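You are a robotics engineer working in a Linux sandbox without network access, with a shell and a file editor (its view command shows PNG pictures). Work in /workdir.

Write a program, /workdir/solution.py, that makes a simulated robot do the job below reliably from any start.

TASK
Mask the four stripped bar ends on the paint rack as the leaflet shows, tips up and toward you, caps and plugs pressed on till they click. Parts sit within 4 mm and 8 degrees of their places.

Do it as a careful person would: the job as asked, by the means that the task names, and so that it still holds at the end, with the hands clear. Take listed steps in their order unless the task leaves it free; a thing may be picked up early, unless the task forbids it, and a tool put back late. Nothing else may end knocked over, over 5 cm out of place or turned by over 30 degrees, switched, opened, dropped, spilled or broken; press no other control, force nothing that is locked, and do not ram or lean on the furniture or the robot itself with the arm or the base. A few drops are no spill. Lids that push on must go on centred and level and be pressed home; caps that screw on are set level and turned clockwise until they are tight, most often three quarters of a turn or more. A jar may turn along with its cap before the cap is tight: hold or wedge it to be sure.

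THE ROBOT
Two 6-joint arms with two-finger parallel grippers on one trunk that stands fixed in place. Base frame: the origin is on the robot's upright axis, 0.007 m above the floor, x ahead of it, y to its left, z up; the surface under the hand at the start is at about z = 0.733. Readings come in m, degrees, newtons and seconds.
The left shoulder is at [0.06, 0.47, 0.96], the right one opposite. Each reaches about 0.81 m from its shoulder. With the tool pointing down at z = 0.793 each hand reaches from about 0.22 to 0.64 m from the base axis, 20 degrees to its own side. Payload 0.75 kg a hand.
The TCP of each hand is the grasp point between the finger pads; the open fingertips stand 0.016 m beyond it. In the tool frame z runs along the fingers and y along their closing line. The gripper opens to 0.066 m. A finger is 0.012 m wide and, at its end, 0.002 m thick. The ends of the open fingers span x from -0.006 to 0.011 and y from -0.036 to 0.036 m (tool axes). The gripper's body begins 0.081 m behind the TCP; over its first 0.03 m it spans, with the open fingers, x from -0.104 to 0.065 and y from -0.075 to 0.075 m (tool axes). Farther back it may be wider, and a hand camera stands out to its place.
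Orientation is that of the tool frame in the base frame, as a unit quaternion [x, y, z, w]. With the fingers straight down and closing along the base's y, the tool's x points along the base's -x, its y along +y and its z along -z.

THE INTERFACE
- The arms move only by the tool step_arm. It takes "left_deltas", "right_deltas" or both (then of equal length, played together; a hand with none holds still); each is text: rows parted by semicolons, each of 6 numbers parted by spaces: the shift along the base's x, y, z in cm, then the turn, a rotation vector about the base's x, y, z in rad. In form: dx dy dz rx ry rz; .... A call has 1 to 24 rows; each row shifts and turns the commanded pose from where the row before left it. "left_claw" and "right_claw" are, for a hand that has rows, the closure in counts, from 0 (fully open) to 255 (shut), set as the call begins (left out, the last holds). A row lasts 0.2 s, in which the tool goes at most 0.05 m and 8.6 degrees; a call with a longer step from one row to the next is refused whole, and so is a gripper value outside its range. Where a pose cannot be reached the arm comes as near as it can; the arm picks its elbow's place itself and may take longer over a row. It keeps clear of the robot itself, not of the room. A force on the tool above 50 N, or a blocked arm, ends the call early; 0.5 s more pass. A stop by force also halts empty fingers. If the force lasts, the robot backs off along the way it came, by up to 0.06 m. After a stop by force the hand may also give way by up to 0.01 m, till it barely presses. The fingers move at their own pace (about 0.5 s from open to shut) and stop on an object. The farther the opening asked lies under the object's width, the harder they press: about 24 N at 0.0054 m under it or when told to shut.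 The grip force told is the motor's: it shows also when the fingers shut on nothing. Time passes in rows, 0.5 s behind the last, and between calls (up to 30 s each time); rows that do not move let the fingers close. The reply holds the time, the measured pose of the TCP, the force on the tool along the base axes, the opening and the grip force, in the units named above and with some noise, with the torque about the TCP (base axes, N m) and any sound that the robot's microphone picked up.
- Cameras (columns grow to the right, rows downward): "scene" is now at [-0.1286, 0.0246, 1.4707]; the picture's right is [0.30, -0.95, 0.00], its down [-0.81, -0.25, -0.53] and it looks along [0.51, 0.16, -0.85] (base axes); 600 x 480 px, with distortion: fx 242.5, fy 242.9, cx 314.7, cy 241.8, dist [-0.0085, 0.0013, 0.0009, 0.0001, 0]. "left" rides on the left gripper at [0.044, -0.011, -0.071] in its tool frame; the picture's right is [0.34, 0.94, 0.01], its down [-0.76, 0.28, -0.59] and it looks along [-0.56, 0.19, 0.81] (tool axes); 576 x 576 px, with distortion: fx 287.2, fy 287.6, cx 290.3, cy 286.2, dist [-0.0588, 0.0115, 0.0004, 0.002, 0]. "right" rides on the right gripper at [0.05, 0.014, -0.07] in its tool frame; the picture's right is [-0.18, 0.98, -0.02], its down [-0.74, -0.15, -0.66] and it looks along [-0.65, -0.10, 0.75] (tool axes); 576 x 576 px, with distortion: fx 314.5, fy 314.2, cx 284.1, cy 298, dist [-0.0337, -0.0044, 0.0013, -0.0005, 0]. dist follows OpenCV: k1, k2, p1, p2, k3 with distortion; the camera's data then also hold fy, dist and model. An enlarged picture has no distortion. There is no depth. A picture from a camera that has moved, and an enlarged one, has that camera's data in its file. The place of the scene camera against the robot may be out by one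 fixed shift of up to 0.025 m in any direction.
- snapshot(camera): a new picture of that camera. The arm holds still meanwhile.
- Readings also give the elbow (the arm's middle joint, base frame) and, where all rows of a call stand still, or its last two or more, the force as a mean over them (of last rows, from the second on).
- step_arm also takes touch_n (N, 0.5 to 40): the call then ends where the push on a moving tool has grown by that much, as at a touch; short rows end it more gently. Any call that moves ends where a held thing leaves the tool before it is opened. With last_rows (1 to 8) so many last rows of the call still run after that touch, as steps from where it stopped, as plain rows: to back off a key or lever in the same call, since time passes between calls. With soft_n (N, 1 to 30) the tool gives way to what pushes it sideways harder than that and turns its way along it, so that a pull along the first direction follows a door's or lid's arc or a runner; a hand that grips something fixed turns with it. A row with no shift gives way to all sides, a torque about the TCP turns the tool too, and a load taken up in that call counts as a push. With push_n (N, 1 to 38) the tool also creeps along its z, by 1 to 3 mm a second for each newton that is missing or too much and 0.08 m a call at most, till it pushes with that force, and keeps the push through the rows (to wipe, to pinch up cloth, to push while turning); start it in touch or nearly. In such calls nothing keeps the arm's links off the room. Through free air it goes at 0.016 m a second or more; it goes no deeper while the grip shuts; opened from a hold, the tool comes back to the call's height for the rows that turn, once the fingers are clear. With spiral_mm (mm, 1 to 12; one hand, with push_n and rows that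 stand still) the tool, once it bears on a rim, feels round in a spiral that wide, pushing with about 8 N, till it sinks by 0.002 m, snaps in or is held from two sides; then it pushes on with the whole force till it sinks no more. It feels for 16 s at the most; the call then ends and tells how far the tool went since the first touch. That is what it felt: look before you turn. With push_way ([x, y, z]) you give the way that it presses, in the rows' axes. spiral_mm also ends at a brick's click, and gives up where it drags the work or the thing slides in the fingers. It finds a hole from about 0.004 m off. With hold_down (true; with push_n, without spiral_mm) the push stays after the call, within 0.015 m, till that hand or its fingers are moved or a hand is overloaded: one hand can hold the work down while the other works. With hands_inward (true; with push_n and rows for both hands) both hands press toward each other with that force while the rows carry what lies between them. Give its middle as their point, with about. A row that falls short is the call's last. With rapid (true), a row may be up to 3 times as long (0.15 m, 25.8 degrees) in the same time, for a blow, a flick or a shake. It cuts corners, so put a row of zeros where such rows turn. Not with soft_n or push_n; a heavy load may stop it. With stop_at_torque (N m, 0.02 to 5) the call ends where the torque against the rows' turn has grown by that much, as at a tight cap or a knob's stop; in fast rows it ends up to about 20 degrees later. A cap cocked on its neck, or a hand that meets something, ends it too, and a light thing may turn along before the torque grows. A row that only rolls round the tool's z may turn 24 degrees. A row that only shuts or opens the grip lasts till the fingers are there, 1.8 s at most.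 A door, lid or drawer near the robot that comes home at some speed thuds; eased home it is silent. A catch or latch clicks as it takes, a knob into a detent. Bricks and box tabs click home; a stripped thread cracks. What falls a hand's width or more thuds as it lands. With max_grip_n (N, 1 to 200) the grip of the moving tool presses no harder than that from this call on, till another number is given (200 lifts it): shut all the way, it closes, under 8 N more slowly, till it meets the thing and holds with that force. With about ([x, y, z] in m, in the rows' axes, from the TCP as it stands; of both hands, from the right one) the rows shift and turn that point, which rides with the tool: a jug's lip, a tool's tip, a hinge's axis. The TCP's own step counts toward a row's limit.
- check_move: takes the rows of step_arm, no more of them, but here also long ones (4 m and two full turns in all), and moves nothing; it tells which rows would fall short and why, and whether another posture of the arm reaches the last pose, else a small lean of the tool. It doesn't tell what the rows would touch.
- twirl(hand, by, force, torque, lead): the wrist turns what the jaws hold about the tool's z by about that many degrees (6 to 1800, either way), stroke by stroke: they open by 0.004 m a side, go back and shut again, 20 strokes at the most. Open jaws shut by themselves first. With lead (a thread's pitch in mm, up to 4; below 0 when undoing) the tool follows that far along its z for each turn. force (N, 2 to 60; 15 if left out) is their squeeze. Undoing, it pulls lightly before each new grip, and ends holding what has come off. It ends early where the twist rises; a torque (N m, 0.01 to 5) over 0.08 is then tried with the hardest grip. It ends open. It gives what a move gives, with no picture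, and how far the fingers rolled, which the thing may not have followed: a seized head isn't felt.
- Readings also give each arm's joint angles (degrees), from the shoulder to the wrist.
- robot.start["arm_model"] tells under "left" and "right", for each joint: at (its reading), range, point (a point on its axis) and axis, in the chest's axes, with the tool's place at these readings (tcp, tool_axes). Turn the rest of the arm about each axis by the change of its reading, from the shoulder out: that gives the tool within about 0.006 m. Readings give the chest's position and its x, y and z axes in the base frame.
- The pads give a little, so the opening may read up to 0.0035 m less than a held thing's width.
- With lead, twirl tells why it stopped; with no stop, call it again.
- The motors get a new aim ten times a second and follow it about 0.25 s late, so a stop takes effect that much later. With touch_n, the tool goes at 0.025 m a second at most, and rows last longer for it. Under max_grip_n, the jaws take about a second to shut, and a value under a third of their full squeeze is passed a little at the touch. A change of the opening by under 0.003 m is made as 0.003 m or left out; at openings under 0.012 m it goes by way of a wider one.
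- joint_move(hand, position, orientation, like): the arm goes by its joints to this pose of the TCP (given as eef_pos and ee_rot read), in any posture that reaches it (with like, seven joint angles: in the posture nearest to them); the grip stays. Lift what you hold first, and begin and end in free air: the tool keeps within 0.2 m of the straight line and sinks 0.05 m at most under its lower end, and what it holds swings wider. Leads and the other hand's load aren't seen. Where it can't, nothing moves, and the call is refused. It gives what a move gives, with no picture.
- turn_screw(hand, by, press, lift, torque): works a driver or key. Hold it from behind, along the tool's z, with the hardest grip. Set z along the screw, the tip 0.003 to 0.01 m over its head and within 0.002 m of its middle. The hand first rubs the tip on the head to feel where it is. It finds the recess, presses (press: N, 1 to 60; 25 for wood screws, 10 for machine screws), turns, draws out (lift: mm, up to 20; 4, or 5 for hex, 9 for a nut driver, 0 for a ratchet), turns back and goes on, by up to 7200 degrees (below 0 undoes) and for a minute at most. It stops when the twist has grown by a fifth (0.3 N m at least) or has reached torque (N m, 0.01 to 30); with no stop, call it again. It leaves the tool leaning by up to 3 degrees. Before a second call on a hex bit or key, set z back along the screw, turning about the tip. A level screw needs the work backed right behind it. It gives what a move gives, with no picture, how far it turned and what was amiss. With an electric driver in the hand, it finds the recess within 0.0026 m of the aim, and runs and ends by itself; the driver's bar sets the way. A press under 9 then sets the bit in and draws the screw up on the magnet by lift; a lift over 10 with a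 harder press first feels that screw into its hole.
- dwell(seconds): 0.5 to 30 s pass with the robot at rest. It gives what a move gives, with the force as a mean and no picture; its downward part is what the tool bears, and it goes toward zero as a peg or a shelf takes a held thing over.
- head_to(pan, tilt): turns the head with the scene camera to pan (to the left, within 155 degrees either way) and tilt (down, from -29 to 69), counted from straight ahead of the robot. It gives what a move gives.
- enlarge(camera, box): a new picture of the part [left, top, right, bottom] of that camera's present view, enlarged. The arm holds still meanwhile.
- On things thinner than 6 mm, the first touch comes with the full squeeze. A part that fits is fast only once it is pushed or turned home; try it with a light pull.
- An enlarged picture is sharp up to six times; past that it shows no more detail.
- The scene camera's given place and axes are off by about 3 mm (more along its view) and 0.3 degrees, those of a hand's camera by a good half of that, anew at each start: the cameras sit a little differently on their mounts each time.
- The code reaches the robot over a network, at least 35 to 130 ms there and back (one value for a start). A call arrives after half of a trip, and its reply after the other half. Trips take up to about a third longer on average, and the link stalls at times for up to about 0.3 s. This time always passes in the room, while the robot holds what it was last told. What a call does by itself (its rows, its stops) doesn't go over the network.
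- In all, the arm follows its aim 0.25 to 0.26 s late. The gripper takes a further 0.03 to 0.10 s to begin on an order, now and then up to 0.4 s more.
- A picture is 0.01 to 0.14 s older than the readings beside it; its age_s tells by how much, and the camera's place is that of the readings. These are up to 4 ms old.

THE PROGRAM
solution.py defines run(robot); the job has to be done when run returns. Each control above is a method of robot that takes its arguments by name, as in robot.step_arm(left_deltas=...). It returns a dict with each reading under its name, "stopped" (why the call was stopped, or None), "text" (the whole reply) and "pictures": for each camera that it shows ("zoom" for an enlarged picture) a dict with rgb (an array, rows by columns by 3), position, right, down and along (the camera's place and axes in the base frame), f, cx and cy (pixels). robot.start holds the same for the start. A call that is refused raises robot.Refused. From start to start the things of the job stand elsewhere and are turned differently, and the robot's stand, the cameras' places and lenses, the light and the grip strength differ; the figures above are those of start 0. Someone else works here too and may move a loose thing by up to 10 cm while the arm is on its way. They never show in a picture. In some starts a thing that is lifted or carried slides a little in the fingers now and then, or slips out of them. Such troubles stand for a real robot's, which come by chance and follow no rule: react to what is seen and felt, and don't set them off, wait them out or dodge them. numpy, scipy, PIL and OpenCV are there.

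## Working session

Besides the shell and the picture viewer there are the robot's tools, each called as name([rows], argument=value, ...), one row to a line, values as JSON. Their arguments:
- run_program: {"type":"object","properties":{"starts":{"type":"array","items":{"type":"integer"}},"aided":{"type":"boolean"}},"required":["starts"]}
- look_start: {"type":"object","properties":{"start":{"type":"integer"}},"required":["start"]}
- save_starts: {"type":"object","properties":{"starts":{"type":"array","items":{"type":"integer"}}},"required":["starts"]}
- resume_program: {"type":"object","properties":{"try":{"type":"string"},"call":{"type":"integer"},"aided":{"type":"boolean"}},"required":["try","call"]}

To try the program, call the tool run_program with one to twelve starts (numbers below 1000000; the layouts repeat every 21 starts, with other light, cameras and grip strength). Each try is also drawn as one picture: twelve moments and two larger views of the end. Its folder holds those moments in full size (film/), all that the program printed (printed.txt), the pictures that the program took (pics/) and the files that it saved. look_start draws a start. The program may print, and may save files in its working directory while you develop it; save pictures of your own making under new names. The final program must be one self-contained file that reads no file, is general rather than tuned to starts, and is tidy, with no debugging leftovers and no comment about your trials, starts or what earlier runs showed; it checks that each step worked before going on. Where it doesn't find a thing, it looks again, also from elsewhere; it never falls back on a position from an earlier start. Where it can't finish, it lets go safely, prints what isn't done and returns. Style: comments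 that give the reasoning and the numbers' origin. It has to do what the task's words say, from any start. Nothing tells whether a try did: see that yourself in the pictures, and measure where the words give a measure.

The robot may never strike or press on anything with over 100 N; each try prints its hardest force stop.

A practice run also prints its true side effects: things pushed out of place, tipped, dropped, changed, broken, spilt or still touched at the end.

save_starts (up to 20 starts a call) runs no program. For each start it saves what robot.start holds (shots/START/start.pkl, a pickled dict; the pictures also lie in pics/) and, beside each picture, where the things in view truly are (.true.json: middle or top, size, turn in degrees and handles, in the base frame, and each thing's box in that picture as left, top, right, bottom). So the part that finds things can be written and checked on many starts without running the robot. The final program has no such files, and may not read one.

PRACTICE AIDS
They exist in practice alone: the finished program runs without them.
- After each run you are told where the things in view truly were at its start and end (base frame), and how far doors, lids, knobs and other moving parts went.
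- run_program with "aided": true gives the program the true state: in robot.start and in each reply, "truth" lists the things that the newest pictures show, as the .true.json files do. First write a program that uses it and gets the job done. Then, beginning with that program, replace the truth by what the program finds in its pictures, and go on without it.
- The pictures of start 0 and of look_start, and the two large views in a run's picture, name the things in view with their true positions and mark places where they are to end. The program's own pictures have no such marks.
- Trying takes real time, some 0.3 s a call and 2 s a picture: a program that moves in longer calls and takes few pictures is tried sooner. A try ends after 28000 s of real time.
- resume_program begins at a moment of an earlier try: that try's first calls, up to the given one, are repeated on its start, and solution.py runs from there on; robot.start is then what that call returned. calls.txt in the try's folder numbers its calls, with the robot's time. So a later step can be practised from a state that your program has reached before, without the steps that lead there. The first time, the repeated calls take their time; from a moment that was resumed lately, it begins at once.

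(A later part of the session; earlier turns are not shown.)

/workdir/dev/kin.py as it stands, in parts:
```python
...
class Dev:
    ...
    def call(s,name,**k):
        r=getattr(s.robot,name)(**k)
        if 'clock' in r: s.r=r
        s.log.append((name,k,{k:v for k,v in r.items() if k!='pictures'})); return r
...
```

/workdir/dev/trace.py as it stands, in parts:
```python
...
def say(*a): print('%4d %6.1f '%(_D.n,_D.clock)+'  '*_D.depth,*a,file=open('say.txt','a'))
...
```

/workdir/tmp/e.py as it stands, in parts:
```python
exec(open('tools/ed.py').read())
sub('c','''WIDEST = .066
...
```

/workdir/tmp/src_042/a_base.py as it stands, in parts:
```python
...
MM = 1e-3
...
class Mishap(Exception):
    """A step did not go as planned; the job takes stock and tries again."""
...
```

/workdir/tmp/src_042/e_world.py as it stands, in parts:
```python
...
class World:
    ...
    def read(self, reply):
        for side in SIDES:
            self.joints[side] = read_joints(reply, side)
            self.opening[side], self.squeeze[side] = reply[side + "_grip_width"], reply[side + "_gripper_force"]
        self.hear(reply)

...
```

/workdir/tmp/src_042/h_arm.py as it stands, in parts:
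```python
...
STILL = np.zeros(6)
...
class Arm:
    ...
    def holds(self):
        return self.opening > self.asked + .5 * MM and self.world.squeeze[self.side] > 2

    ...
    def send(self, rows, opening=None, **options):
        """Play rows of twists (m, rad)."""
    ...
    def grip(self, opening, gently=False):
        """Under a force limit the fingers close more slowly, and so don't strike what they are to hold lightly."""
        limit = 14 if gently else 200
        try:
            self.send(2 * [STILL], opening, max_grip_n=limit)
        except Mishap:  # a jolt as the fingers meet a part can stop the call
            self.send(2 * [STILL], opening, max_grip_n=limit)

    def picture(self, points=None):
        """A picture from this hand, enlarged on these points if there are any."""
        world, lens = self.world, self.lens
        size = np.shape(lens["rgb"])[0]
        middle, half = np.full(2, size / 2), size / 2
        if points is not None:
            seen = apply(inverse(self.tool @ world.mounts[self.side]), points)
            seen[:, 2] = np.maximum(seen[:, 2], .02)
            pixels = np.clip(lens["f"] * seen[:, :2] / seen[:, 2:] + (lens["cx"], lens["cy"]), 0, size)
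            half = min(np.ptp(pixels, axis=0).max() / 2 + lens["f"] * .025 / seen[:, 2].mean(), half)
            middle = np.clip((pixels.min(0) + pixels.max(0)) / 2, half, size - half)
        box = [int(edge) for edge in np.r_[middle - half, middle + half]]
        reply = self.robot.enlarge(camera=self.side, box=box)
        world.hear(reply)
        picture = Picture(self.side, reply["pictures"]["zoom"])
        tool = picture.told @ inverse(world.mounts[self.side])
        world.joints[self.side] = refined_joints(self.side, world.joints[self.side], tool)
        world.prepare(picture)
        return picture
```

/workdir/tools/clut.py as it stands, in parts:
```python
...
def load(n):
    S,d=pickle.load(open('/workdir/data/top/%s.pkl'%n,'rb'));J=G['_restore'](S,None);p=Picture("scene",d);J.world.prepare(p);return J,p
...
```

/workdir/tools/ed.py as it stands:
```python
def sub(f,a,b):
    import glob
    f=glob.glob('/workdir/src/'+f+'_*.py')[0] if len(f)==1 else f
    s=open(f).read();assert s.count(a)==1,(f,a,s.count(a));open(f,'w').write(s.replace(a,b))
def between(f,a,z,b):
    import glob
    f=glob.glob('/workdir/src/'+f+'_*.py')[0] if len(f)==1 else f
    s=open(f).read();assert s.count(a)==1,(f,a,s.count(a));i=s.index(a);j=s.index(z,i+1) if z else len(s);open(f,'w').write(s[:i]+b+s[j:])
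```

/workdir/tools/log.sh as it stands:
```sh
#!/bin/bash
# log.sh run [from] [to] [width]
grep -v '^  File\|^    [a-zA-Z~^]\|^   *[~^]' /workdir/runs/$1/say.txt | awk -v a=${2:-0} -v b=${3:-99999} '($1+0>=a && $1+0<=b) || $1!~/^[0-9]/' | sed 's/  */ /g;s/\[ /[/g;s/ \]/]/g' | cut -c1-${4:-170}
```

View /workdir/runs/042_start452/film.png

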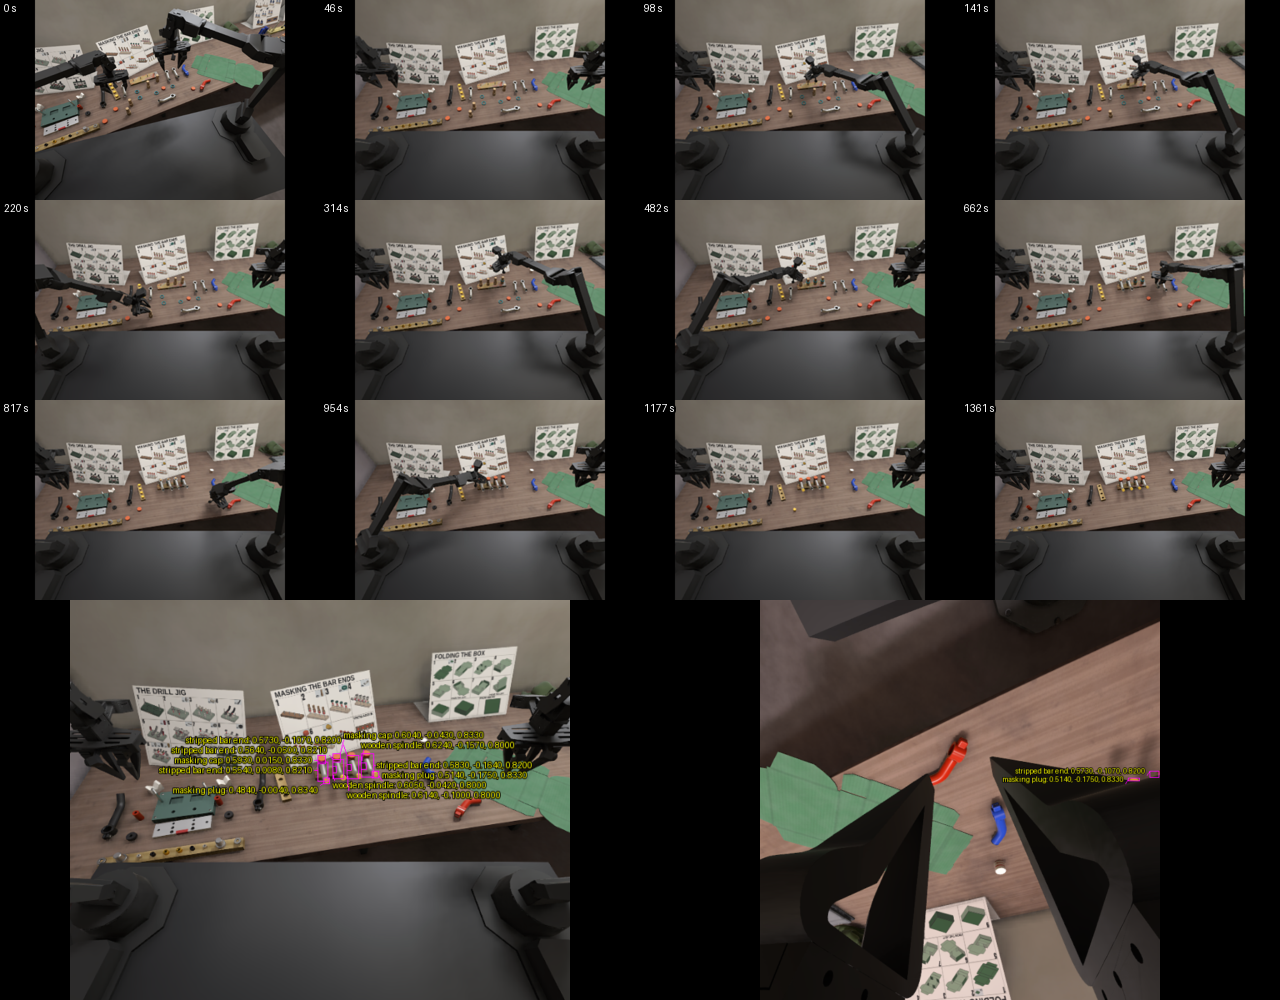

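```bash
cd /workdir && export OMP_NUM_THREADS=1 && for x in 042_start445:495 042_start450:43 042_start450:504 042_start450:567 042_start457:233 042_start460:245; do r=${x%:*}; n=${x#*:}; echo == $x; sh tools/log.sh $r $((n-11)) $((n+9)) 150 | grep 'PLAN\|settle\|grip\|MISS' | cut -c1-130; done; for r in 429 431 436; do n=$(grep 'missed' runs/041_start$r/say.txt | head -1 | awk '{print $1}'); echo == $r;  sh tools/log.sh 041_start$r $((n-11)) $((n+9)) 150 | grep 'PLAN\|settle\|grip' | cut -c1-130; done
```

```text
== 042_start445:495
 486 822.6 PLAN (cap1,carry(right 1.1 pitch 16 from [0.387 -0.111 0.741] to [0.576 -0.172 0.821]),1) cpu 0.3
 491 831.9 settle 2 [-0.3 0.8 0.5] [0.1 -0.2 -0.] q [47. 35. 101. 4. 28. -10.]
 493 835.4 grip 29.0 F [2.1 0.4 0.8] w 26.6/24.3
 494 836.6 grip 41.9 F [2.5 2. 0.4] w 41.6/0.1
 502 844.4 PLAN (cap1,carry(right 1.5 pitch 32 from [0.387 -0.11 0.741] to [0.588 -0.112 0.821]),2) cpu 0.3
== 042_start450:43
 34 77.7 PLAN (cap2,carry(left 17.5 pitch 40 from [0.633 0.044 0.739] to [0.32 -0.08 0.74]),None) cpu 3.8
 39 91.9 settle 1 [-0.2 -0.4 0.2] [-0.2 -0.2 0.4] q [-38. 68. 40. 10. 32. -15.]
 41 95.0 grip 29.1 F [-15.4 12.6 2.3] w 27.0/21.0
 42 96.5 grip 42.1 F [2.1 -1.7 -0.2] w 42.1/0.0
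 51 109.0 PLAN (cap2,carry(left 19.7 pitch 44 from [0.63 0.041 0.739] to [0.32 -0.08 0.739]),None) cpu 3.4
== 042_start450:504
 493 775.0 PLAN (cap3,carry(right 1.7 pitch 40 from [0.338 -0.226 0.739] to [0.57 -0.021 0.819]),1) cpu 0.3
 500 791.7 settle 3 [-0.8 -0. -0.6] [-0.2 0. -0.1] q [29. 25. 140. -52. -30. 18.]
 502 795.1 grip 29.2 F [-2.2 -0.4 1.1] w 27.3/21.4
 503 796.1 grip 42.1 F [0.6 0. -1.2] w 42.4/0.1
 511 804.4 PLAN (cap0,carry(left 2.7 pitch 40 from [0.336 -0.164 0.739] to [0.58 0.039 0.819]),2) cpu 1.0
== 042_start450:567
 559 869.5 PLAN (cap3,carry(right 2.7 pitch 40 from [0.338 -0.226 0.739] to [0.57 -0.021 0.82]),1) cpu 0.4
 564 884.5 settle 1 [0.9 0.2 0.4] [-0.1 -0.2 -0.2] q [29. 25. 140. -52. -30. 18.]
 565 885.6 grip 29.2 F [0.5 -0.6 2.5] w 29.7/10.3
 566 886.5 grip 42.1 F [-0.8 0.4 2.1] w 42.7/0.0
 574 893.9 PLAN (cap3,carry(right 3.3 pitch -40 from [0.338 -0.226 0.739] to [0.57 -0.021 0.82]),1) cpu 0.4
== 042_start457:233
 223 350.6 settle 1 [-0. -0.2 -0.9] [-0.3 -0.6 -0.] q [-34. 44. 64. 0. 55. 0.]
 224 351.8 grip 15.9 F [14. -10.3 -3.4] w 16.0/0.1
 226 353.8 PLAN (collar1,carry(left 1.4 pitch 24 from [0.37 0.311 0.747] to [0.565 0.09 0.833]),1) cpu 0.3
 230 363.4 settle 1 [0.4 -0.4 0.6] [-0.3 0.1 0.1] q [-41. 23. 127. 48. 31. -113.]
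 231 365.1 grip 2.1 F [-0.8 0.3 4.9] w 8.4/0.1
 232 366.3 grip 15.9 F [-6.3 5.5 3.4] w 15.6/0.0
 240 372.8 PLAN (collar1,carry(left 1.7 pitch 40 from [0.37 0.31 0.747] to [0.572 0.03 0.833]),0) cpu 0.3
== 042_start460:245
 236 374.1 PLAN (collar3,carry(left 1.7 pitch 32 from [0.251 0.373 0.739] to [0.56 0.045 0.829]),0) cpu 0.2
 242 387.0 settle 2 [0.6 0.5 0.5] [-0.1 -0.1 -0.] q [-45. 24. 134. 29. 50. -160.]
 243 388.9 grip 2.3 F [-0.5 0.3 3.5] w 10.7/0.1
 244 390.2 grip 16.1 F [-0.1 0.8 3.4] w 15.9/0.1
 253 399.1 PLAN (collar3,carry(left 1.9 pitch -40 from [0.251 0.373 0.739] to [0.561 0.045 0.829]),0) cpu 0.3
== 429
 210 352.3 PLAN (collar2,carry(left 1.4 pitch 32 from [0.519 0.076 0.74] to [0.591 0.099 0.828]),3) cpu 0.4
 218 370.5 settle 4 [0.6 0.5 0.7] [-0. -0.3 -0.1] q [-35. 50. 76. -29. 28. 47.]
 219 372.3 grip 2.2 F [-0.1 -0.9 3.3] w 11.0/0.0
 220 373.7 grip 16.0 F [-6.4 3.3 0.1] w 15.8/0.0
 228 381.1 PLAN (collar3,carry(right 1.6 pitch 40 from [0.454 0.041 0.74] to [0.571 -0.022 0.828]),1) cpu 0.4
== 431
 210 332.3 grip 15.7 F [-7.8 -5.4 -1.2] w 16.0/0.0
 212 334.2 PLAN (collar2,carry(right 1.8 pitch 40 from [0.446 -0.136 0.749] to [0.61 -0.05 0.832]),2) cpu 0.7
 218 347.1 settle 3 [-0.3 0.8 0.3] [0.1 -0.1 0.1] q [26. 52. 74. 45. 66. -118.]
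 219 348.5 grip 1.9 F [-10.2 -4.4 3.2] w 1.6/0.1
 220 350.5 grip 15.7 F [-7.5 -2.9 0.9] w 15.6/0.1
 228 358.1 PLAN (collar2,carry(right 2.1 pitch -40 from [0.409 -0.205 0.749] to [0.61 -0.05 0.832]),2) cpu 2.6
== 436
 270 445.3 PLAN (collar3,carry(left 2.0 pitch -40 from [0.439 0.061 0.762] to [0.566 0.09 0.832]),1) cpu 1.1
 278 465.0 settle 3 [-0.2 -0. 0.5] [-0.2 0.1 -0.7] q [-56. 41. 109. -39. -32. -15.]
 279 466.5 grip 2.1 F [-5.1 6.9 5.2] w 1.3/0.1
 280 467.9 grip 15.9 F [-4.8 6.8 6.9] w 15.4/0.0
 288 475.7 PLAN (collar3,carry(left 1.8 pitch 40 from [0.457 0.062 0.746] to [0.566 0.089 0.832]),1) cpu 0.2
```

```bash
cd /workdir && export OMP_NUM_THREADS=1 && cat > tmp/t2.py <<'EOF'
import pickle,glob,numpy as np
def show(run,a,b):
    L=pickle.load(open('runs/%s/log.pkl'%run,'rb'))
    for i in range(a-1,b):
        n,k,r=L[i]
        if n=='step_arm':
            s='left' if 'left_deltas' in k else 'right';print(run,i+1,r['clock'],{x:y for x,y in k.items() if 'deltas' not in x},k[s+'_deltas'].count(';')+1,r[s+'_grip_width'],r[s+'_gripper_force'],r['stopped'])
show('042_start445',487,494);show('042_start450',39,42);show('042_start450',500,503);show('042_start450',564,565)
N=0
for f in sorted(glob.glob('runs/04[12]_*/log.pkl')+glob.glob('runs/028_*/log.pkl')):
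    L=pickle.load(open(f,'rb'))
    for i,(n,k,r) in enumerate(L):
        if n=='step_arm' and 'max_grip_n' in k:
            s='left' if 'left_deltas' in k else 'right';asked=66*(1-k[s+'_claw']/255);w=r[s+'_grip_width']*1000;F=r[s+'_gripper_force'];N+=1
            if r['stopped'] or abs(w-asked)>1.8 and F<2 or F>2 and w<asked+.6 or k['max_grip_n']<20 and F>15: print(f[5:17],i+1,'asked %.1f w %.1f F %.1f lim %d'%(asked,w,F,k['max_grip_n']),(r['stopped'] or '')[:70])
print(N)
EOF
python tmp/t2.py
```

```text
042_start445 487 826.6 {'right_claw': 93} 13 0.0416 0.1 None
042_start445 489 829.4 {} 10 0.0416 0.2 None
042_start445 490 830.6 {} 3 0.0416 0.0 None
042_start445 491 831.9 {} 3 0.0416 0.0 None
042_start445 492 834.4 {'max_grip_n': 14, 'right_claw': 143} 2 0.0266 24.2 stopped in row 2 (right hand): the held thing left the tool; the commanded pose is now the measured one
042_start445 493 835.4 {'max_grip_n': 14, 'right_claw': 143} 2 0.0266 24.3 None
042_start445 494 836.6 {'max_grip_n': 200, 'right_claw': 93} 2 0.0416 0.1 None
042_start450 39 91.9 {} 3 0.0421 0.3 None
042_start450 40 94.0 {'max_grip_n': 14, 'left_claw': 142} 2 0.027 21.7 stopped in row 2 (left hand): the held thing left the tool; the commanded pose is now the measured one
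042_start450 41 95.0 {'max_grip_n': 14, 'left_claw': 142} 2 0.027 21.0 None
042_start450 42 96.5 {'max_grip_n': 200, 'left_claw': 92} 2 0.0421 0.0 None
042_start450 500 791.7 {} 3 0.0427 0.0 None
042_start450 501 794.2 {'max_grip_n': 14, 'right_claw': 142} 2 0.0273 21.2 stopped in row 2 (right hand): the held thing left the tool; the commanded pose is now the measured one
042_start450 502 795.1 {'max_grip_n': 14, 'right_claw': 142} 2 0.0273 21.4 None
042_start450 503 796.1 {'max_grip_n': 200, 'right_claw': 92} 2 0.0424 0.1 None
042_start450 564 884.5 {} 3 0.0424 0.1 None
042_start450 565 885.6 {'max_grip_n': 14, 'right_claw': 142} 2 0.0297 10.3 None
028_start234 197 asked 2.1 w 3.8 F 10.1 lim 200 stopped in row 2 (right hand): the force on the tool passed its limit 
041_start429 219 asked 2.3 w 11.0 F 0.0 lim 14 
041_start431 235 asked 1.8 w 4.8 F 16.2 lim 14 
041_start431 862 asked 21.2 w 23.2 F 0.0 lim 14 
041_start433 165 asked 2.3 w 6.2 F 15.4 lim 14 
041_start434 251 asked 2.3 w 5.9 F 22.3 lim 14 
041_start435 159 asked 1.8 w 4.6 F 16.8 lim 14 
041_start435 237 asked 1.8 w 5.1 F 15.1 lim 14 
041_start436 171 asked 2.1 w 5.5 F 15.7 lim 14 
041_start436 192 asked 2.1 w 5.5 F 15.6 lim 14 
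041_start437 165 asked 2.1 w 5.8 F 15.4 lim 14 
041_start437 200 asked 2.1 w 5.7 F 15.7 lim 14 
041_start437 220 asked 2.1 w 4.6 F 16.1 lim 14 
041_start438 521 asked 30.8 w 28.5 F 24.1 lim 14 stopped in row 2 (right hand): the held thing left the tool; the comma
041_start438 522 asked 30.8 w 28.5 F 25.0 lim 14 
041_start438 803 asked 23.3 w 25.1 F 0.0 lim 14 
041_start438 822 asked 23.3 w 25.1 F 0.1 lim 14 
041_start439 183 asked 2.3 w 5.8 F 15.1 lim 14 
042_start441 218 asked 2.6 w 6.2 F 17.8 lim 14 
042_start442 200 asked 2.1 w 4.2 F 16.1 lim 14 
042_start444 197 asked 2.1 w 3.8 F 6.7 lim 14 stopped in row 2 (right hand): the force on the tool passed its limit 
042_start445 492 asked 29.0 w 26.6 F 24.2 lim 14 stopped in row 2 (right hand): the held thing left the tool; the comma
042_start445 493 asked 29.0 w 26.6 F 24.3 lim 14 
042_start450 40 asked 29.2 w 27.0 F 21.7 lim 14 stopped in row 2 (left hand): the held thing left the tool; the comman
042_start450 41 asked 29.2 w 27.0 F 21.0 lim 14 
042_start450 501 asked 29.2 w 27.3 F 21.2 lim 14 stopped in row 2 (right hand): the held thing left the tool; the comma
042_start450 502 asked 29.2 w 27.3 F 21.4 lim 14 
042_start450 565 asked 29.2 w 29.7 F 10.3 lim 14 
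042_start453 210 asked 2.6 w 6.1 F 19.0 lim 14 
042_start455 199 asked 2.3 w 3.6 F 14.3 lim 14 stopped in row 1 (left hand): the force on the tool passed its limit a
042_start457 231 asked 2.1 w 8.4 F 0.1 lim 14 
042_start460 243 asked 2.3 w 10.7 F 0.1 lim 14 
1729
```

```bash
cd /workdir && export OMP_NUM_THREADS=1; cat > tmp/t3.py <<'EOF'
import pickle,glob,numpy as np,collections
D=collections.defaultdict(list)
for f in sorted(glob.glob('runs/0[234]*_*/log.pkl')):
    L=pickle.load(open(f,'rb'));last={}
    for i,(n,k,r) in enumerate(L):
        if n!='step_arm': continue
        s='left' if 'left_deltas' in k else 'right'
        if s+'_claw' in k:
            asked=66*(1-k[s+'_claw']/255);w=r[s+'_grip_width']*1000;F=r[s+'_gripper_force']
            if k[s+'_deltas'].count(';')==1 and asked<last.get(s,0)-4:
                kind='collar' if asked<4 else 'cap' if asked>26 else 'hard' if asked<16.5 else 'loose'
                D[kind,k.get('max_grip_n',200)].append((w-asked,F,bool(r['stopped'])))
            last[s]=asked
for k in sorted(D): a=np.array(D[k]);print(k,len(a),'w-asked',np.percentile(a[:,0],[0,2,10,50,90,98,100]).round(1),'F',np.percentile(a[:,1],[0,2,10,50,90,98,100]).round(1),'stops',a[:,2].sum())
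EOF
python tmp/t3.py; sh tools/log.sh 042_start444 194 200 330 | grep -v ' see ';  sh tools/log.sh 042_start455 196 201 330 | grep -v ' see '
```

```text
('cap', 8) 5 w-asked [1.  1.  1.1 1.3 1.3 1.3 1.3] F [4.9 4.9 5.  5.4 6.4 6.9 7. ] stops 0.0
('cap', 14) 258 w-asked [-2.4  0.6  1.   1.4  1.8  2.3  3.8] F [ 4.   5.1  5.8  7.8 10.5 12.6 24.2] stops 4.0
('cap', 200) 134 w-asked [-2.4 -2.4 -2.   1.4  1.9  2.8  4.9] F [ 0.   0.1  4.8  7.4 24.5 26.7 30.3] stops 24.0
('collar', 6) 5 w-asked [30.  30.  30.1 30.3 30.7 30.7 30.7] F [3.7 3.7 3.9 4.7 5.9 6.2 6.3] stops 0.0
('collar', 14) 143 w-asked [-0.8  1.   1.7  2.6  3.7  5.   8.7] F [ 0.   0.1  7.3 12.5 15.2 19.5 27.8] stops 2.0
('collar', 200) 171 w-asked [-1.  -0.7  1.6  2.5  3.5  3.9  4.6] F [ 0.   0.   6.8 12.3 18.9 25.9 32.8] stops 2.0
('hard', 200) 924 w-asked [-0.5 -0.1  5.7  6.7  6.9  7.1  7.2] F [ 0.   0.1 20.4 30.4 33.  33.3 33.7] stops 0.0
('loose', 14) 100 w-asked [-0.9 -0.8 -0.5  0.2  1.9  2.4  2.6] F [ 0.   0.   0.   0.1  2.4 12.3 12.6] stops 0.0
('loose', 200) 48 w-asked [-0.4 -0.1  0.1  2.1  2.4  2.7  2.9] F [ 0.   0.   0.1  9.8 15.8 18.2 18.9] stops 0.0
 195 315.6 line [0.3681 -0.3069 0.772] [-0.4 -0.8 0.6] [-0.4 0.1 0.1] F [2.8 3.4 4.6] w 15.4/0.1
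 196 316.7 settle 1 [0.8 0.3 0.1] [0.1 -0.4 -0.1] q [40. 22. 129. -50. 30. 115.]
 197 317.9 !! stopped in row 2 (right hand): the force on the tool passed its limit at 50 N (the readings are from after the stop); the commanded pose is now the measured one ['stopped in row 2 (right hand): the force on the tool passed its limit at 50 N (the readings are from after the stop); the commanded pose is now the measu
 198 319.4 grip 1.9 F [-3.4 -1.5 4.6] w 4.0/10.3
 199 322.7 line [0.3693 -0.306 0.8179] [-1.1 -0.7 -1.2] [-0. 0.3 -0.5] F [-1.1 -2.8 -10.] w 3.8/9.7
 200 322.7 sight collar0 q 0.81 #35/69 [-0.4 0. -0.4] [2.3 0.4 -0.1]
 200 322.7 held collar0 [10.4 -12.4 21.7] [-1.6 0.4 0.8] w 3.8
 200 322.7 mount right collar0 carry(right 1.4 pitch 24 from [0.362 -0.318 0.749] to [0.592 -0.15 0.833]) 1
 197 321.2 line [0.4976 0.1133 0.7611] [1.8 0. 2.4] [0. 0.2 0.2] F [-10.6 7. 5.2] w 15.8/0.0
 198 322.3 settle 1 [0.3 -1. 0.2] [-0.1 0.3 -0.4] q [-37. 45. 84. -15. 30. 30.]
 199 323.8 !! stopped in row 1 (left hand): the force on the tool passed its limit at 50 N (the readings are from after the stop); the commanded pose is now the measured one ['stopped in row 1 (left hand): the force on the tool passed its limit at 50 N (the readings are from after the stop); the commanded pose is now the measure
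 200 324.8 grip 2.2 F [-6.2 3.8 -0.5] w 4.0/7.8
 201 328.4 line [0.4982 0.1114 0.8075] [-0.9 -0.1 -3.4] [0.1 0.2 -0.3] F [2.8 -0.9 -8.1] w 4.0/8.2
```

```bash
cd /workdir && export OMP_NUM_THREADS=1 && cat > tmp/e1.py <<'EOF'
exec(open('tools/ed.py').read())
between('h','        limit = 14 if gently else 200','    def picture','''        # The gripper can be late to begin, and a jolt as the fingers meet a part can stop the call.
        for _ in range(3):
            with suppress(Mishap):
                self.send(2 * [STILL], opening, max_grip_n=14 if gently else 200)
                if self.holds or abs(self.opening - opening) < 2.6 * MM:
                    return
        raise Mishap("the %s hand's fingers are stuck" % self.side)

''')
sub('h','self.opening > self.asked + .5 * MM and','self.opening > self.asked and')
EOF
python tmp/e1.py; sh tools/log.sh 042_start458 316 384 170 | grep -v ' see \| held \|overview\|search_by\|free_h'; echo ...;  sh tools/log.sh 042_start458 496 520 170 | grep -v ' see \| held \|overview\|search_by\|free_h'
```

```text
 317 501.9 travel right [0.565 -0.165 0.807] [-1.8 0.1 0.5] [-0.3 0.6 -0.3] q [31. 40. 87. -1. 20. -165.] cpu 0.2
 319 504.6 line [0.5625 -0.1601 0.7632] [0.7 0.2 0.2] [-0.4 0. 0.5] F [-10.8 -7.4 5.9] w 31.2/0.0
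 322 508.1 settle 3 [-0.2 -0.4 0.3] [-0.5 0.5 0.2] q [32. 45. 86. -1. 15. -164.]
 323 509.8 grip 13.5 F [3.1 1.2 2.7] w 20.3/26.6
 324 512.1 line [0.5639 -0.1661 0.8069] [-1.1 -1.1 -4.3] [-0.1 0.3 -0.5] F [13.5 9.4 -8.9] w 20.3/26.3
 325 512.1 sight bar3 q 0.57 #34/69 [-0.2 -0.2 0.5] [0.3 0.3 0.3]
 325 512.1 mount right bar3 carry(right 6.4 pitch -32 from [0.629 -0.135 0.744] to [0.602 0.049 0.798]) 1
 326 517.5 travel right [0.533 0.033 0.869] [1.1 0.9 2.8] [-0.1 -0.1 0.3] q [50. 62. 28. -15. 60. -136.] cpu 0.1
 327 517.5 sight bar3 q 0.65 #34/69 [-0.2 0. -0.] [-0.5 -0.4 0.]
 328 520.1 line [0.5323 0.0323 0.8581] [-1.5 -1.2 -3.9] [-0.2 0. 0.1] F [23.6 26.8 -3.6] w 20.3/26.8
 332 524.8 settle 4 [0.1 0.4 -0.4] [-0. -0. -0.1] q [51. 62. 33. -16. 57. -134.]
 333 524.8 sight bar3 q 0.63 #34/69 [-0. 0. 0.2] [-0.2 -0. -0.]
 335 527.7 settle 2 [0.1 0.1 -0.] [0.1 -0.1 -0.2] q [51. 62. 34. -16. 56. -133.]
 337 530.0 slide 28.1/1.4 22.4/1.8
 338 530.0 sight bar3 q 0.67 #35/69 [-0.6 1. 7.] [2.2 6.1 -0.6]
 342 536.6 slide 30.3/2.1 19.7/4.4* 5.4/5.7* 0.8/4.6*
 344 538.9 grip 31.5 F [-18.9 -22.3 1.1] w 31.2/0.0
 345 541.5 line [0.5298 0.0325 0.8759] [-0.2 -1.1 -1.9] [-0.3 -0.2 0.2] F [2. 1.5 2.4] w 31.2/0.2
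 346 541.5 sight bar3 None None
 346 541.5 sight bar3 None None
 346 541.5 MISHAP the bar doesn't show on its seat
 346 541.5 take_stock
 348 550.5 travel right [0.3 -0.45 1.053] [-0.6 2.1 3.4] [-0.3 0. 0.4] q [6. -23. 113. -0. 89. 5.] cpu 0.1
 354 550.5 sight bar3 None None
 354 550.5 sight bar3 None None
 354 550.5 sight bar3 None None
 354 550.5 sight bar3 None None
 354 550.5 sight bar3 None None
 354 550.5 sight bar3 None None
 354 550.5 sight bar3 None None
 354 550.5 sight bar3 None None
 354 550.5 sight bar3 q 0.58 #93/180 [-3.4 23.6 -30.7] [-90.5 1.2 4.7]
 354 550.5 sight bar3 q 0.63 #17/180 [-9.2 126.3 -48.4] [1.3 1.3 -92.5]
 354 550.5 sight bar3 None None
 354 550.5 sight bar3 None None
 354 550.5 sight bar3 None None
 354 550.5 sight bar3 None None
 354 550.5 sight bar3 q 0.59 #1836/2160 [-1.6 19.5 -10.5] [-91.1 10.4 19.3]
 354 550.5 sight bar3 q 0.70 #1836/2160 [-8.1 20.4 -16.3] [-91.8 8.2 16.6]
 354 550.5 PLAN (bar3,carry(right 21.6 pitch 20 from [0.612 0.031 0.784] to [0.49 -0.1 0.752]),None) cpu 2.9
 354 550.5 pick right bar3 carry(right 21.6 pitch 20 from [0.612 0.031 0.784] to [0.49 -0.1 0.752])
 356 587.0 travel right [0.578 -0.021 0.822] [0.3 -0.8 -1.6] [-0.3 0.3 -0.3] q [37. 54. 60. 33. 27. -4.] cpu 0.1
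 358 588.7 line [0.577 -0.0179 0.8134] [-1.3 -0.3 -1.8] [-0.1 0.1 -0.1] F [-17.1 -10. 5.8] w 31.2/0.0
 359 591.1 line [0.57 -0.0035 0.7823] [0.8 0.7 1.1] [0.3 -0.4 0.] F [-14.1 -11. 6.9] w 31.2/0.0
 363 595.8 settle 4 [0.2 -0.4 0.8] [-0.2 -0.3 0.1] q [38. 60. 57. 37. 24. -7.]
 364 596.9 grip 13.5 F [-6.9 -4.4 4.4] w 20.3/26.7
 365 599.3 line [0.5783 -0.0222 0.8216] [-7.5 5.5 -6.] [-0.5 0.7 0.9] F [16.3 15.5 -10.] w 20.3/26.6
 366 599.3 sight bar3 q 0.61 #65/69 [10.2 23.7 -13.1] [2.1 -15.2 -26.5]
 366 599.3 set_down right bar3 carry(right 21.6 pitch 20 from [0.612 0.031 0.784] to [0.49 -0.1 0.752])
 366 599.3 !! TIGHT 0.5 clutter 0
 367 603.4 !! None ["right hand out of reach, approached as far as the arm can: row 12 (row 12: the arm can't take that pose from this posture; short by 0.017 m and 5.0 d
 368 604.5 !! None ["right hand out of reach, approached as far as the arm can: row 2 (row 2: the arm can't take that pose from this posture; short by 0.017 m and 5.0 deg
 369 608.6 travel right [0.454 -0.148 0.792] [-0.3 -2.1 12.3] [0.6 -0.8 0.9] q [44. 36. 124. 18. -47. -58.] cpu 0.7
 370 608.6 sight bar3 q 0.53 #33/69 [0.2 -2.8 1.3] [-0.6 1.6 2.6]
 371 611.2 line [0.4551 -0.1468 0.7752] [-1. -0.1 0.] [0.2 0.1 0.2] F [-6.2 -6.6 5.6] w 20.3/26.8
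 371 611.2 settle 0 [-1. -0.1 0.] [0.2 0.1 0.2] q [46. 41. 120. 25. -46. -62.]
 372 612.8 line [0.4551 -0.1468 0.7722] [0.5 0.3 0.4] [-0. 0.1 -0.3] F [-5.5 -5.3 8.1] w 20.3/27.2
 373 614.0 grip 31.5 F [-4.2 -5. 7.1] w 31.2/0.1
 374 616.4 line [0.4281 -0.129 0.8038] [1.6 -0.3 -0.8] [0.2 -0.1 -0.3] F [6.6 5.9 -12.6] w 31.2/0.1
 374 616.4 PLAN (bar3,carry(right 3.6 pitch -40 from [0.491 -0.1 0.743] to [0.602 0.049 0.798]),1) cpu 0.7
 374 616.4 pick right bar3 carry(right 3.6 pitch -40 from [0.491 -0.1 0.743] to [0.602 0.049 0.798])
 376 623.9 !! None ["right hand out of reach, approached as far as the arm can: row 1 (row 1: the arm can't take that pose from this posture; short by 0.017 m and 5.0 deg
 377 628.6 travel right [0.474 -0.159 0.806] [-1.6 -3.2 -9.4] [0.6 0.3 0.6] q [24. 36. 103. 74. 36. 89.] cpu 0.6
 379 631.1 line [0.4655 -0.154 0.7635] [-1.4 -0.3 0.5] [0.4 0.4 -0.] F [-8.1 -5.3 6.9] w 31.2/0.1
 380 632.2 settle 1 [0.1 0.6 0.1] [-0.4 -0.5 -0.2] q [26. 41. 103. 81. 33. 81.]
 381 633.9 grip 13.5 F [-1.3 0.7 2.6] w 20.3/26.6
 382 636.2 line [0.4761 -0.1594 0.8059] [-1. 0.2 -2.3] [-0. 0.1 -0.1] F [-1. 1.3 -8.9] w 20.3/26.1
 383 636.2 sight bar3 q 0.67 #34/69 [0.6 -0.5 -0.] [-1.2 -0.5 0.5]
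 383 636.2 mount right bar3 carry(right 3.6 pitch -40 from [0.491 -0.1 0.743] to [0.602 0.049 0.798]) 1
 383 636.2 !! TIGHT 18.2 clutter 28
...
 496 831.9 sight bar2 q 0.66 #34/69 [-0.1 -0.1 0.3] [-0.3 0.4 -0.]
 502 839.4 settle 6 [0.3 0.6 0.8] [-0. 0.2 -0.] q [49. 53. 54. -33. 44. -126.]
 505 843.7 slide 35.7/1.6 32.0/1.2* 22.1/1.8*
 506 843.7 sight bar2 q 0.62 #40/69 [-0. 1. 23.2] [4.1 25.1 -1.2]
 508 847.5 line [0.5568 -0.0228 0.858] [0.1 -2.2 -7.] [-0.4 0.7 -0.5] F [12.7 15.3 -5.2] w 20.3/26.5
 509 849.3 line [0.5568 -0.0228 0.858] [1.5 -0.1 -0.7] [0.2 -0.2 -0.] F [7.6 8.7 -8.] w 20.3/27.2
 510 849.3 sight bar2 q 0.63 #34/69 [0.2 0. 0.3] [0.2 -0.5 0.2]
 510 849.3 MISHAP a pose is out of the right arm's reach
 510 849.3 put_away right bar2
 510 849.3 set_down right bar2 carry(right 1.5 pitch -15 from [0.47 -0.27 0.743] to [0.47 -0.27 0.743])
 512 856.6 travel right [0.469 -0.213 0.782] [2.4 0.2 7.1] [-0.9 -0. 0.2] q [38. 44. 78. -17. 67. -44.] cpu 0.1
 513 856.6 sight bar2 q 0.68 #34/69 [0.1 0.2 0.3] [0.6 -0. 0.]
 514 859.1 line [0.4692 -0.2135 0.7644] [0.2 -0. 0.7] [-0.1 -0.2 -0.1] F [0.5 1.3 4.2] w 20.3/26.7
 514 859.1 settle 0 [0.2 -0. 0.7] [-0.1 -0.2 -0.1] q [38. 46. 79. -17. 63. -42.]
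 515 860.7 line [0.4692 -0.2135 0.7614] [0.5 -0.2 -0.1] [-0.1 -0.1 -0.1] F [4. 3.7 6.9] w 20.3/26.7
 516 861.9 grip 31.5 F [-5. -4.4 4.4] w 31.2/0.1
 517 864.2 line [0.4662 -0.2136 0.8061] [0.8 0.6 -0.4] [-0.1 -0.3 -0.5] F [13.5 9.6 -6.1] w 31.2/0.1
 517 864.2 take_stock
 518 869.0 travel right [0.3 -0.45 1.052] [0.6 0.3 2.5] [-0.3 -0.1 0.5] q [5. -22. 113. -0. 89. 5.] cpu 0.1
```

```bash
cd /workdir && export OMP_NUM_THREADS=1 && cat > tools/bars.py <<'EOF'
# stats of first entering of bar ends: turn in the fingers by grasp and posture
import re,glob,sys,numpy as np
np.set_printoptions(suppress=True,linewidth=200)
num=lambda s:[float(x) for x in re.findall(r'-?\d+\.?\d*',s)]
R=[]
for f in sorted(sum((glob.glob('/workdir/runs/%s_start*/say.txt'%a) for a in sys.argv[1:]),[])):
    for blk in open(f).read().split('PLAN')[1:]:
        m=re.search(r' mount (\w+) bar\d carry\(\w+ ([\d.]+) pitch (-?\d+)',blk)
        if not m or ' slide ' not in blk: continue
        pre,post=blk[m.end():].split(' slide ',1);held=num(re.findall(r'held bar\d (.*)',pre)[-1])[:3];st=re.findall(r'(\d+) +[\d.]+ +settle (.*)',pre)[-1];s=num(st[1])
        t=re.search(r'sight bar\d q [\d.]+ #\d+/69 (.*)',post)
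        if not t: continue
        t=num(t[1]);sl=post.split('\n')[0];see=re.findall(r'see \w+ (.*) wob',pre)[-1]
        R.append((f[14:26],int(st[0]),m[1][0],float(m[2]),int(m[3]),held,s[9],s[11],s[1:4],round(t[4],1),round(t[2],1),sl,see))
for r in R:
    if abs(r[9])>2.5 or '*' in r[11]: print(*r[:-1],'|',re.sub(r'/\d+','',r[-1])[:90])
print(len(R));e=np.array([(r[6],abs(r[9])>3) for r in R])
for a,b in((0,40),(40,50),(50,60),(60,70),(70,180)): k=(e[:,0]>=a)&(e[:,0]<b);print(a,b,k.sum(),e[k,1].sum())
e=np.array([(r[4],r[5][0]>0,abs(r[9])>3) for r in R])
for s in (0,1): print('ring at +x' if s else 'ring at -x',[(int(p),int(((e[:,0]==p)&(e[:,1]==s)).sum()),int(e[(e[:,0]==p)&(e[:,1]==s),2].sum())) for p in np.unique(e[e[:,1]==s,0])])
EOF
python tools/bars.py 02? 04[12]
```

```text
Traceback (most recent call last):
  File "/workdir/tools/bars.py", line 10, in <module>
    pre,post=blk[m.end():].split(' slide ',1);held=num(re.findall(r'held bar\d (.*)',pre)[-1])[:3];st=re.findall(r'(\d+) +[\d.]+ +settle (.*)',pre)[-1];s=num(st[1])
                                                       ~~~~~~~~~~~~~~~~~~~~~~~~~~~~~~~~~~^^^^
IndexError: list index out of range
```

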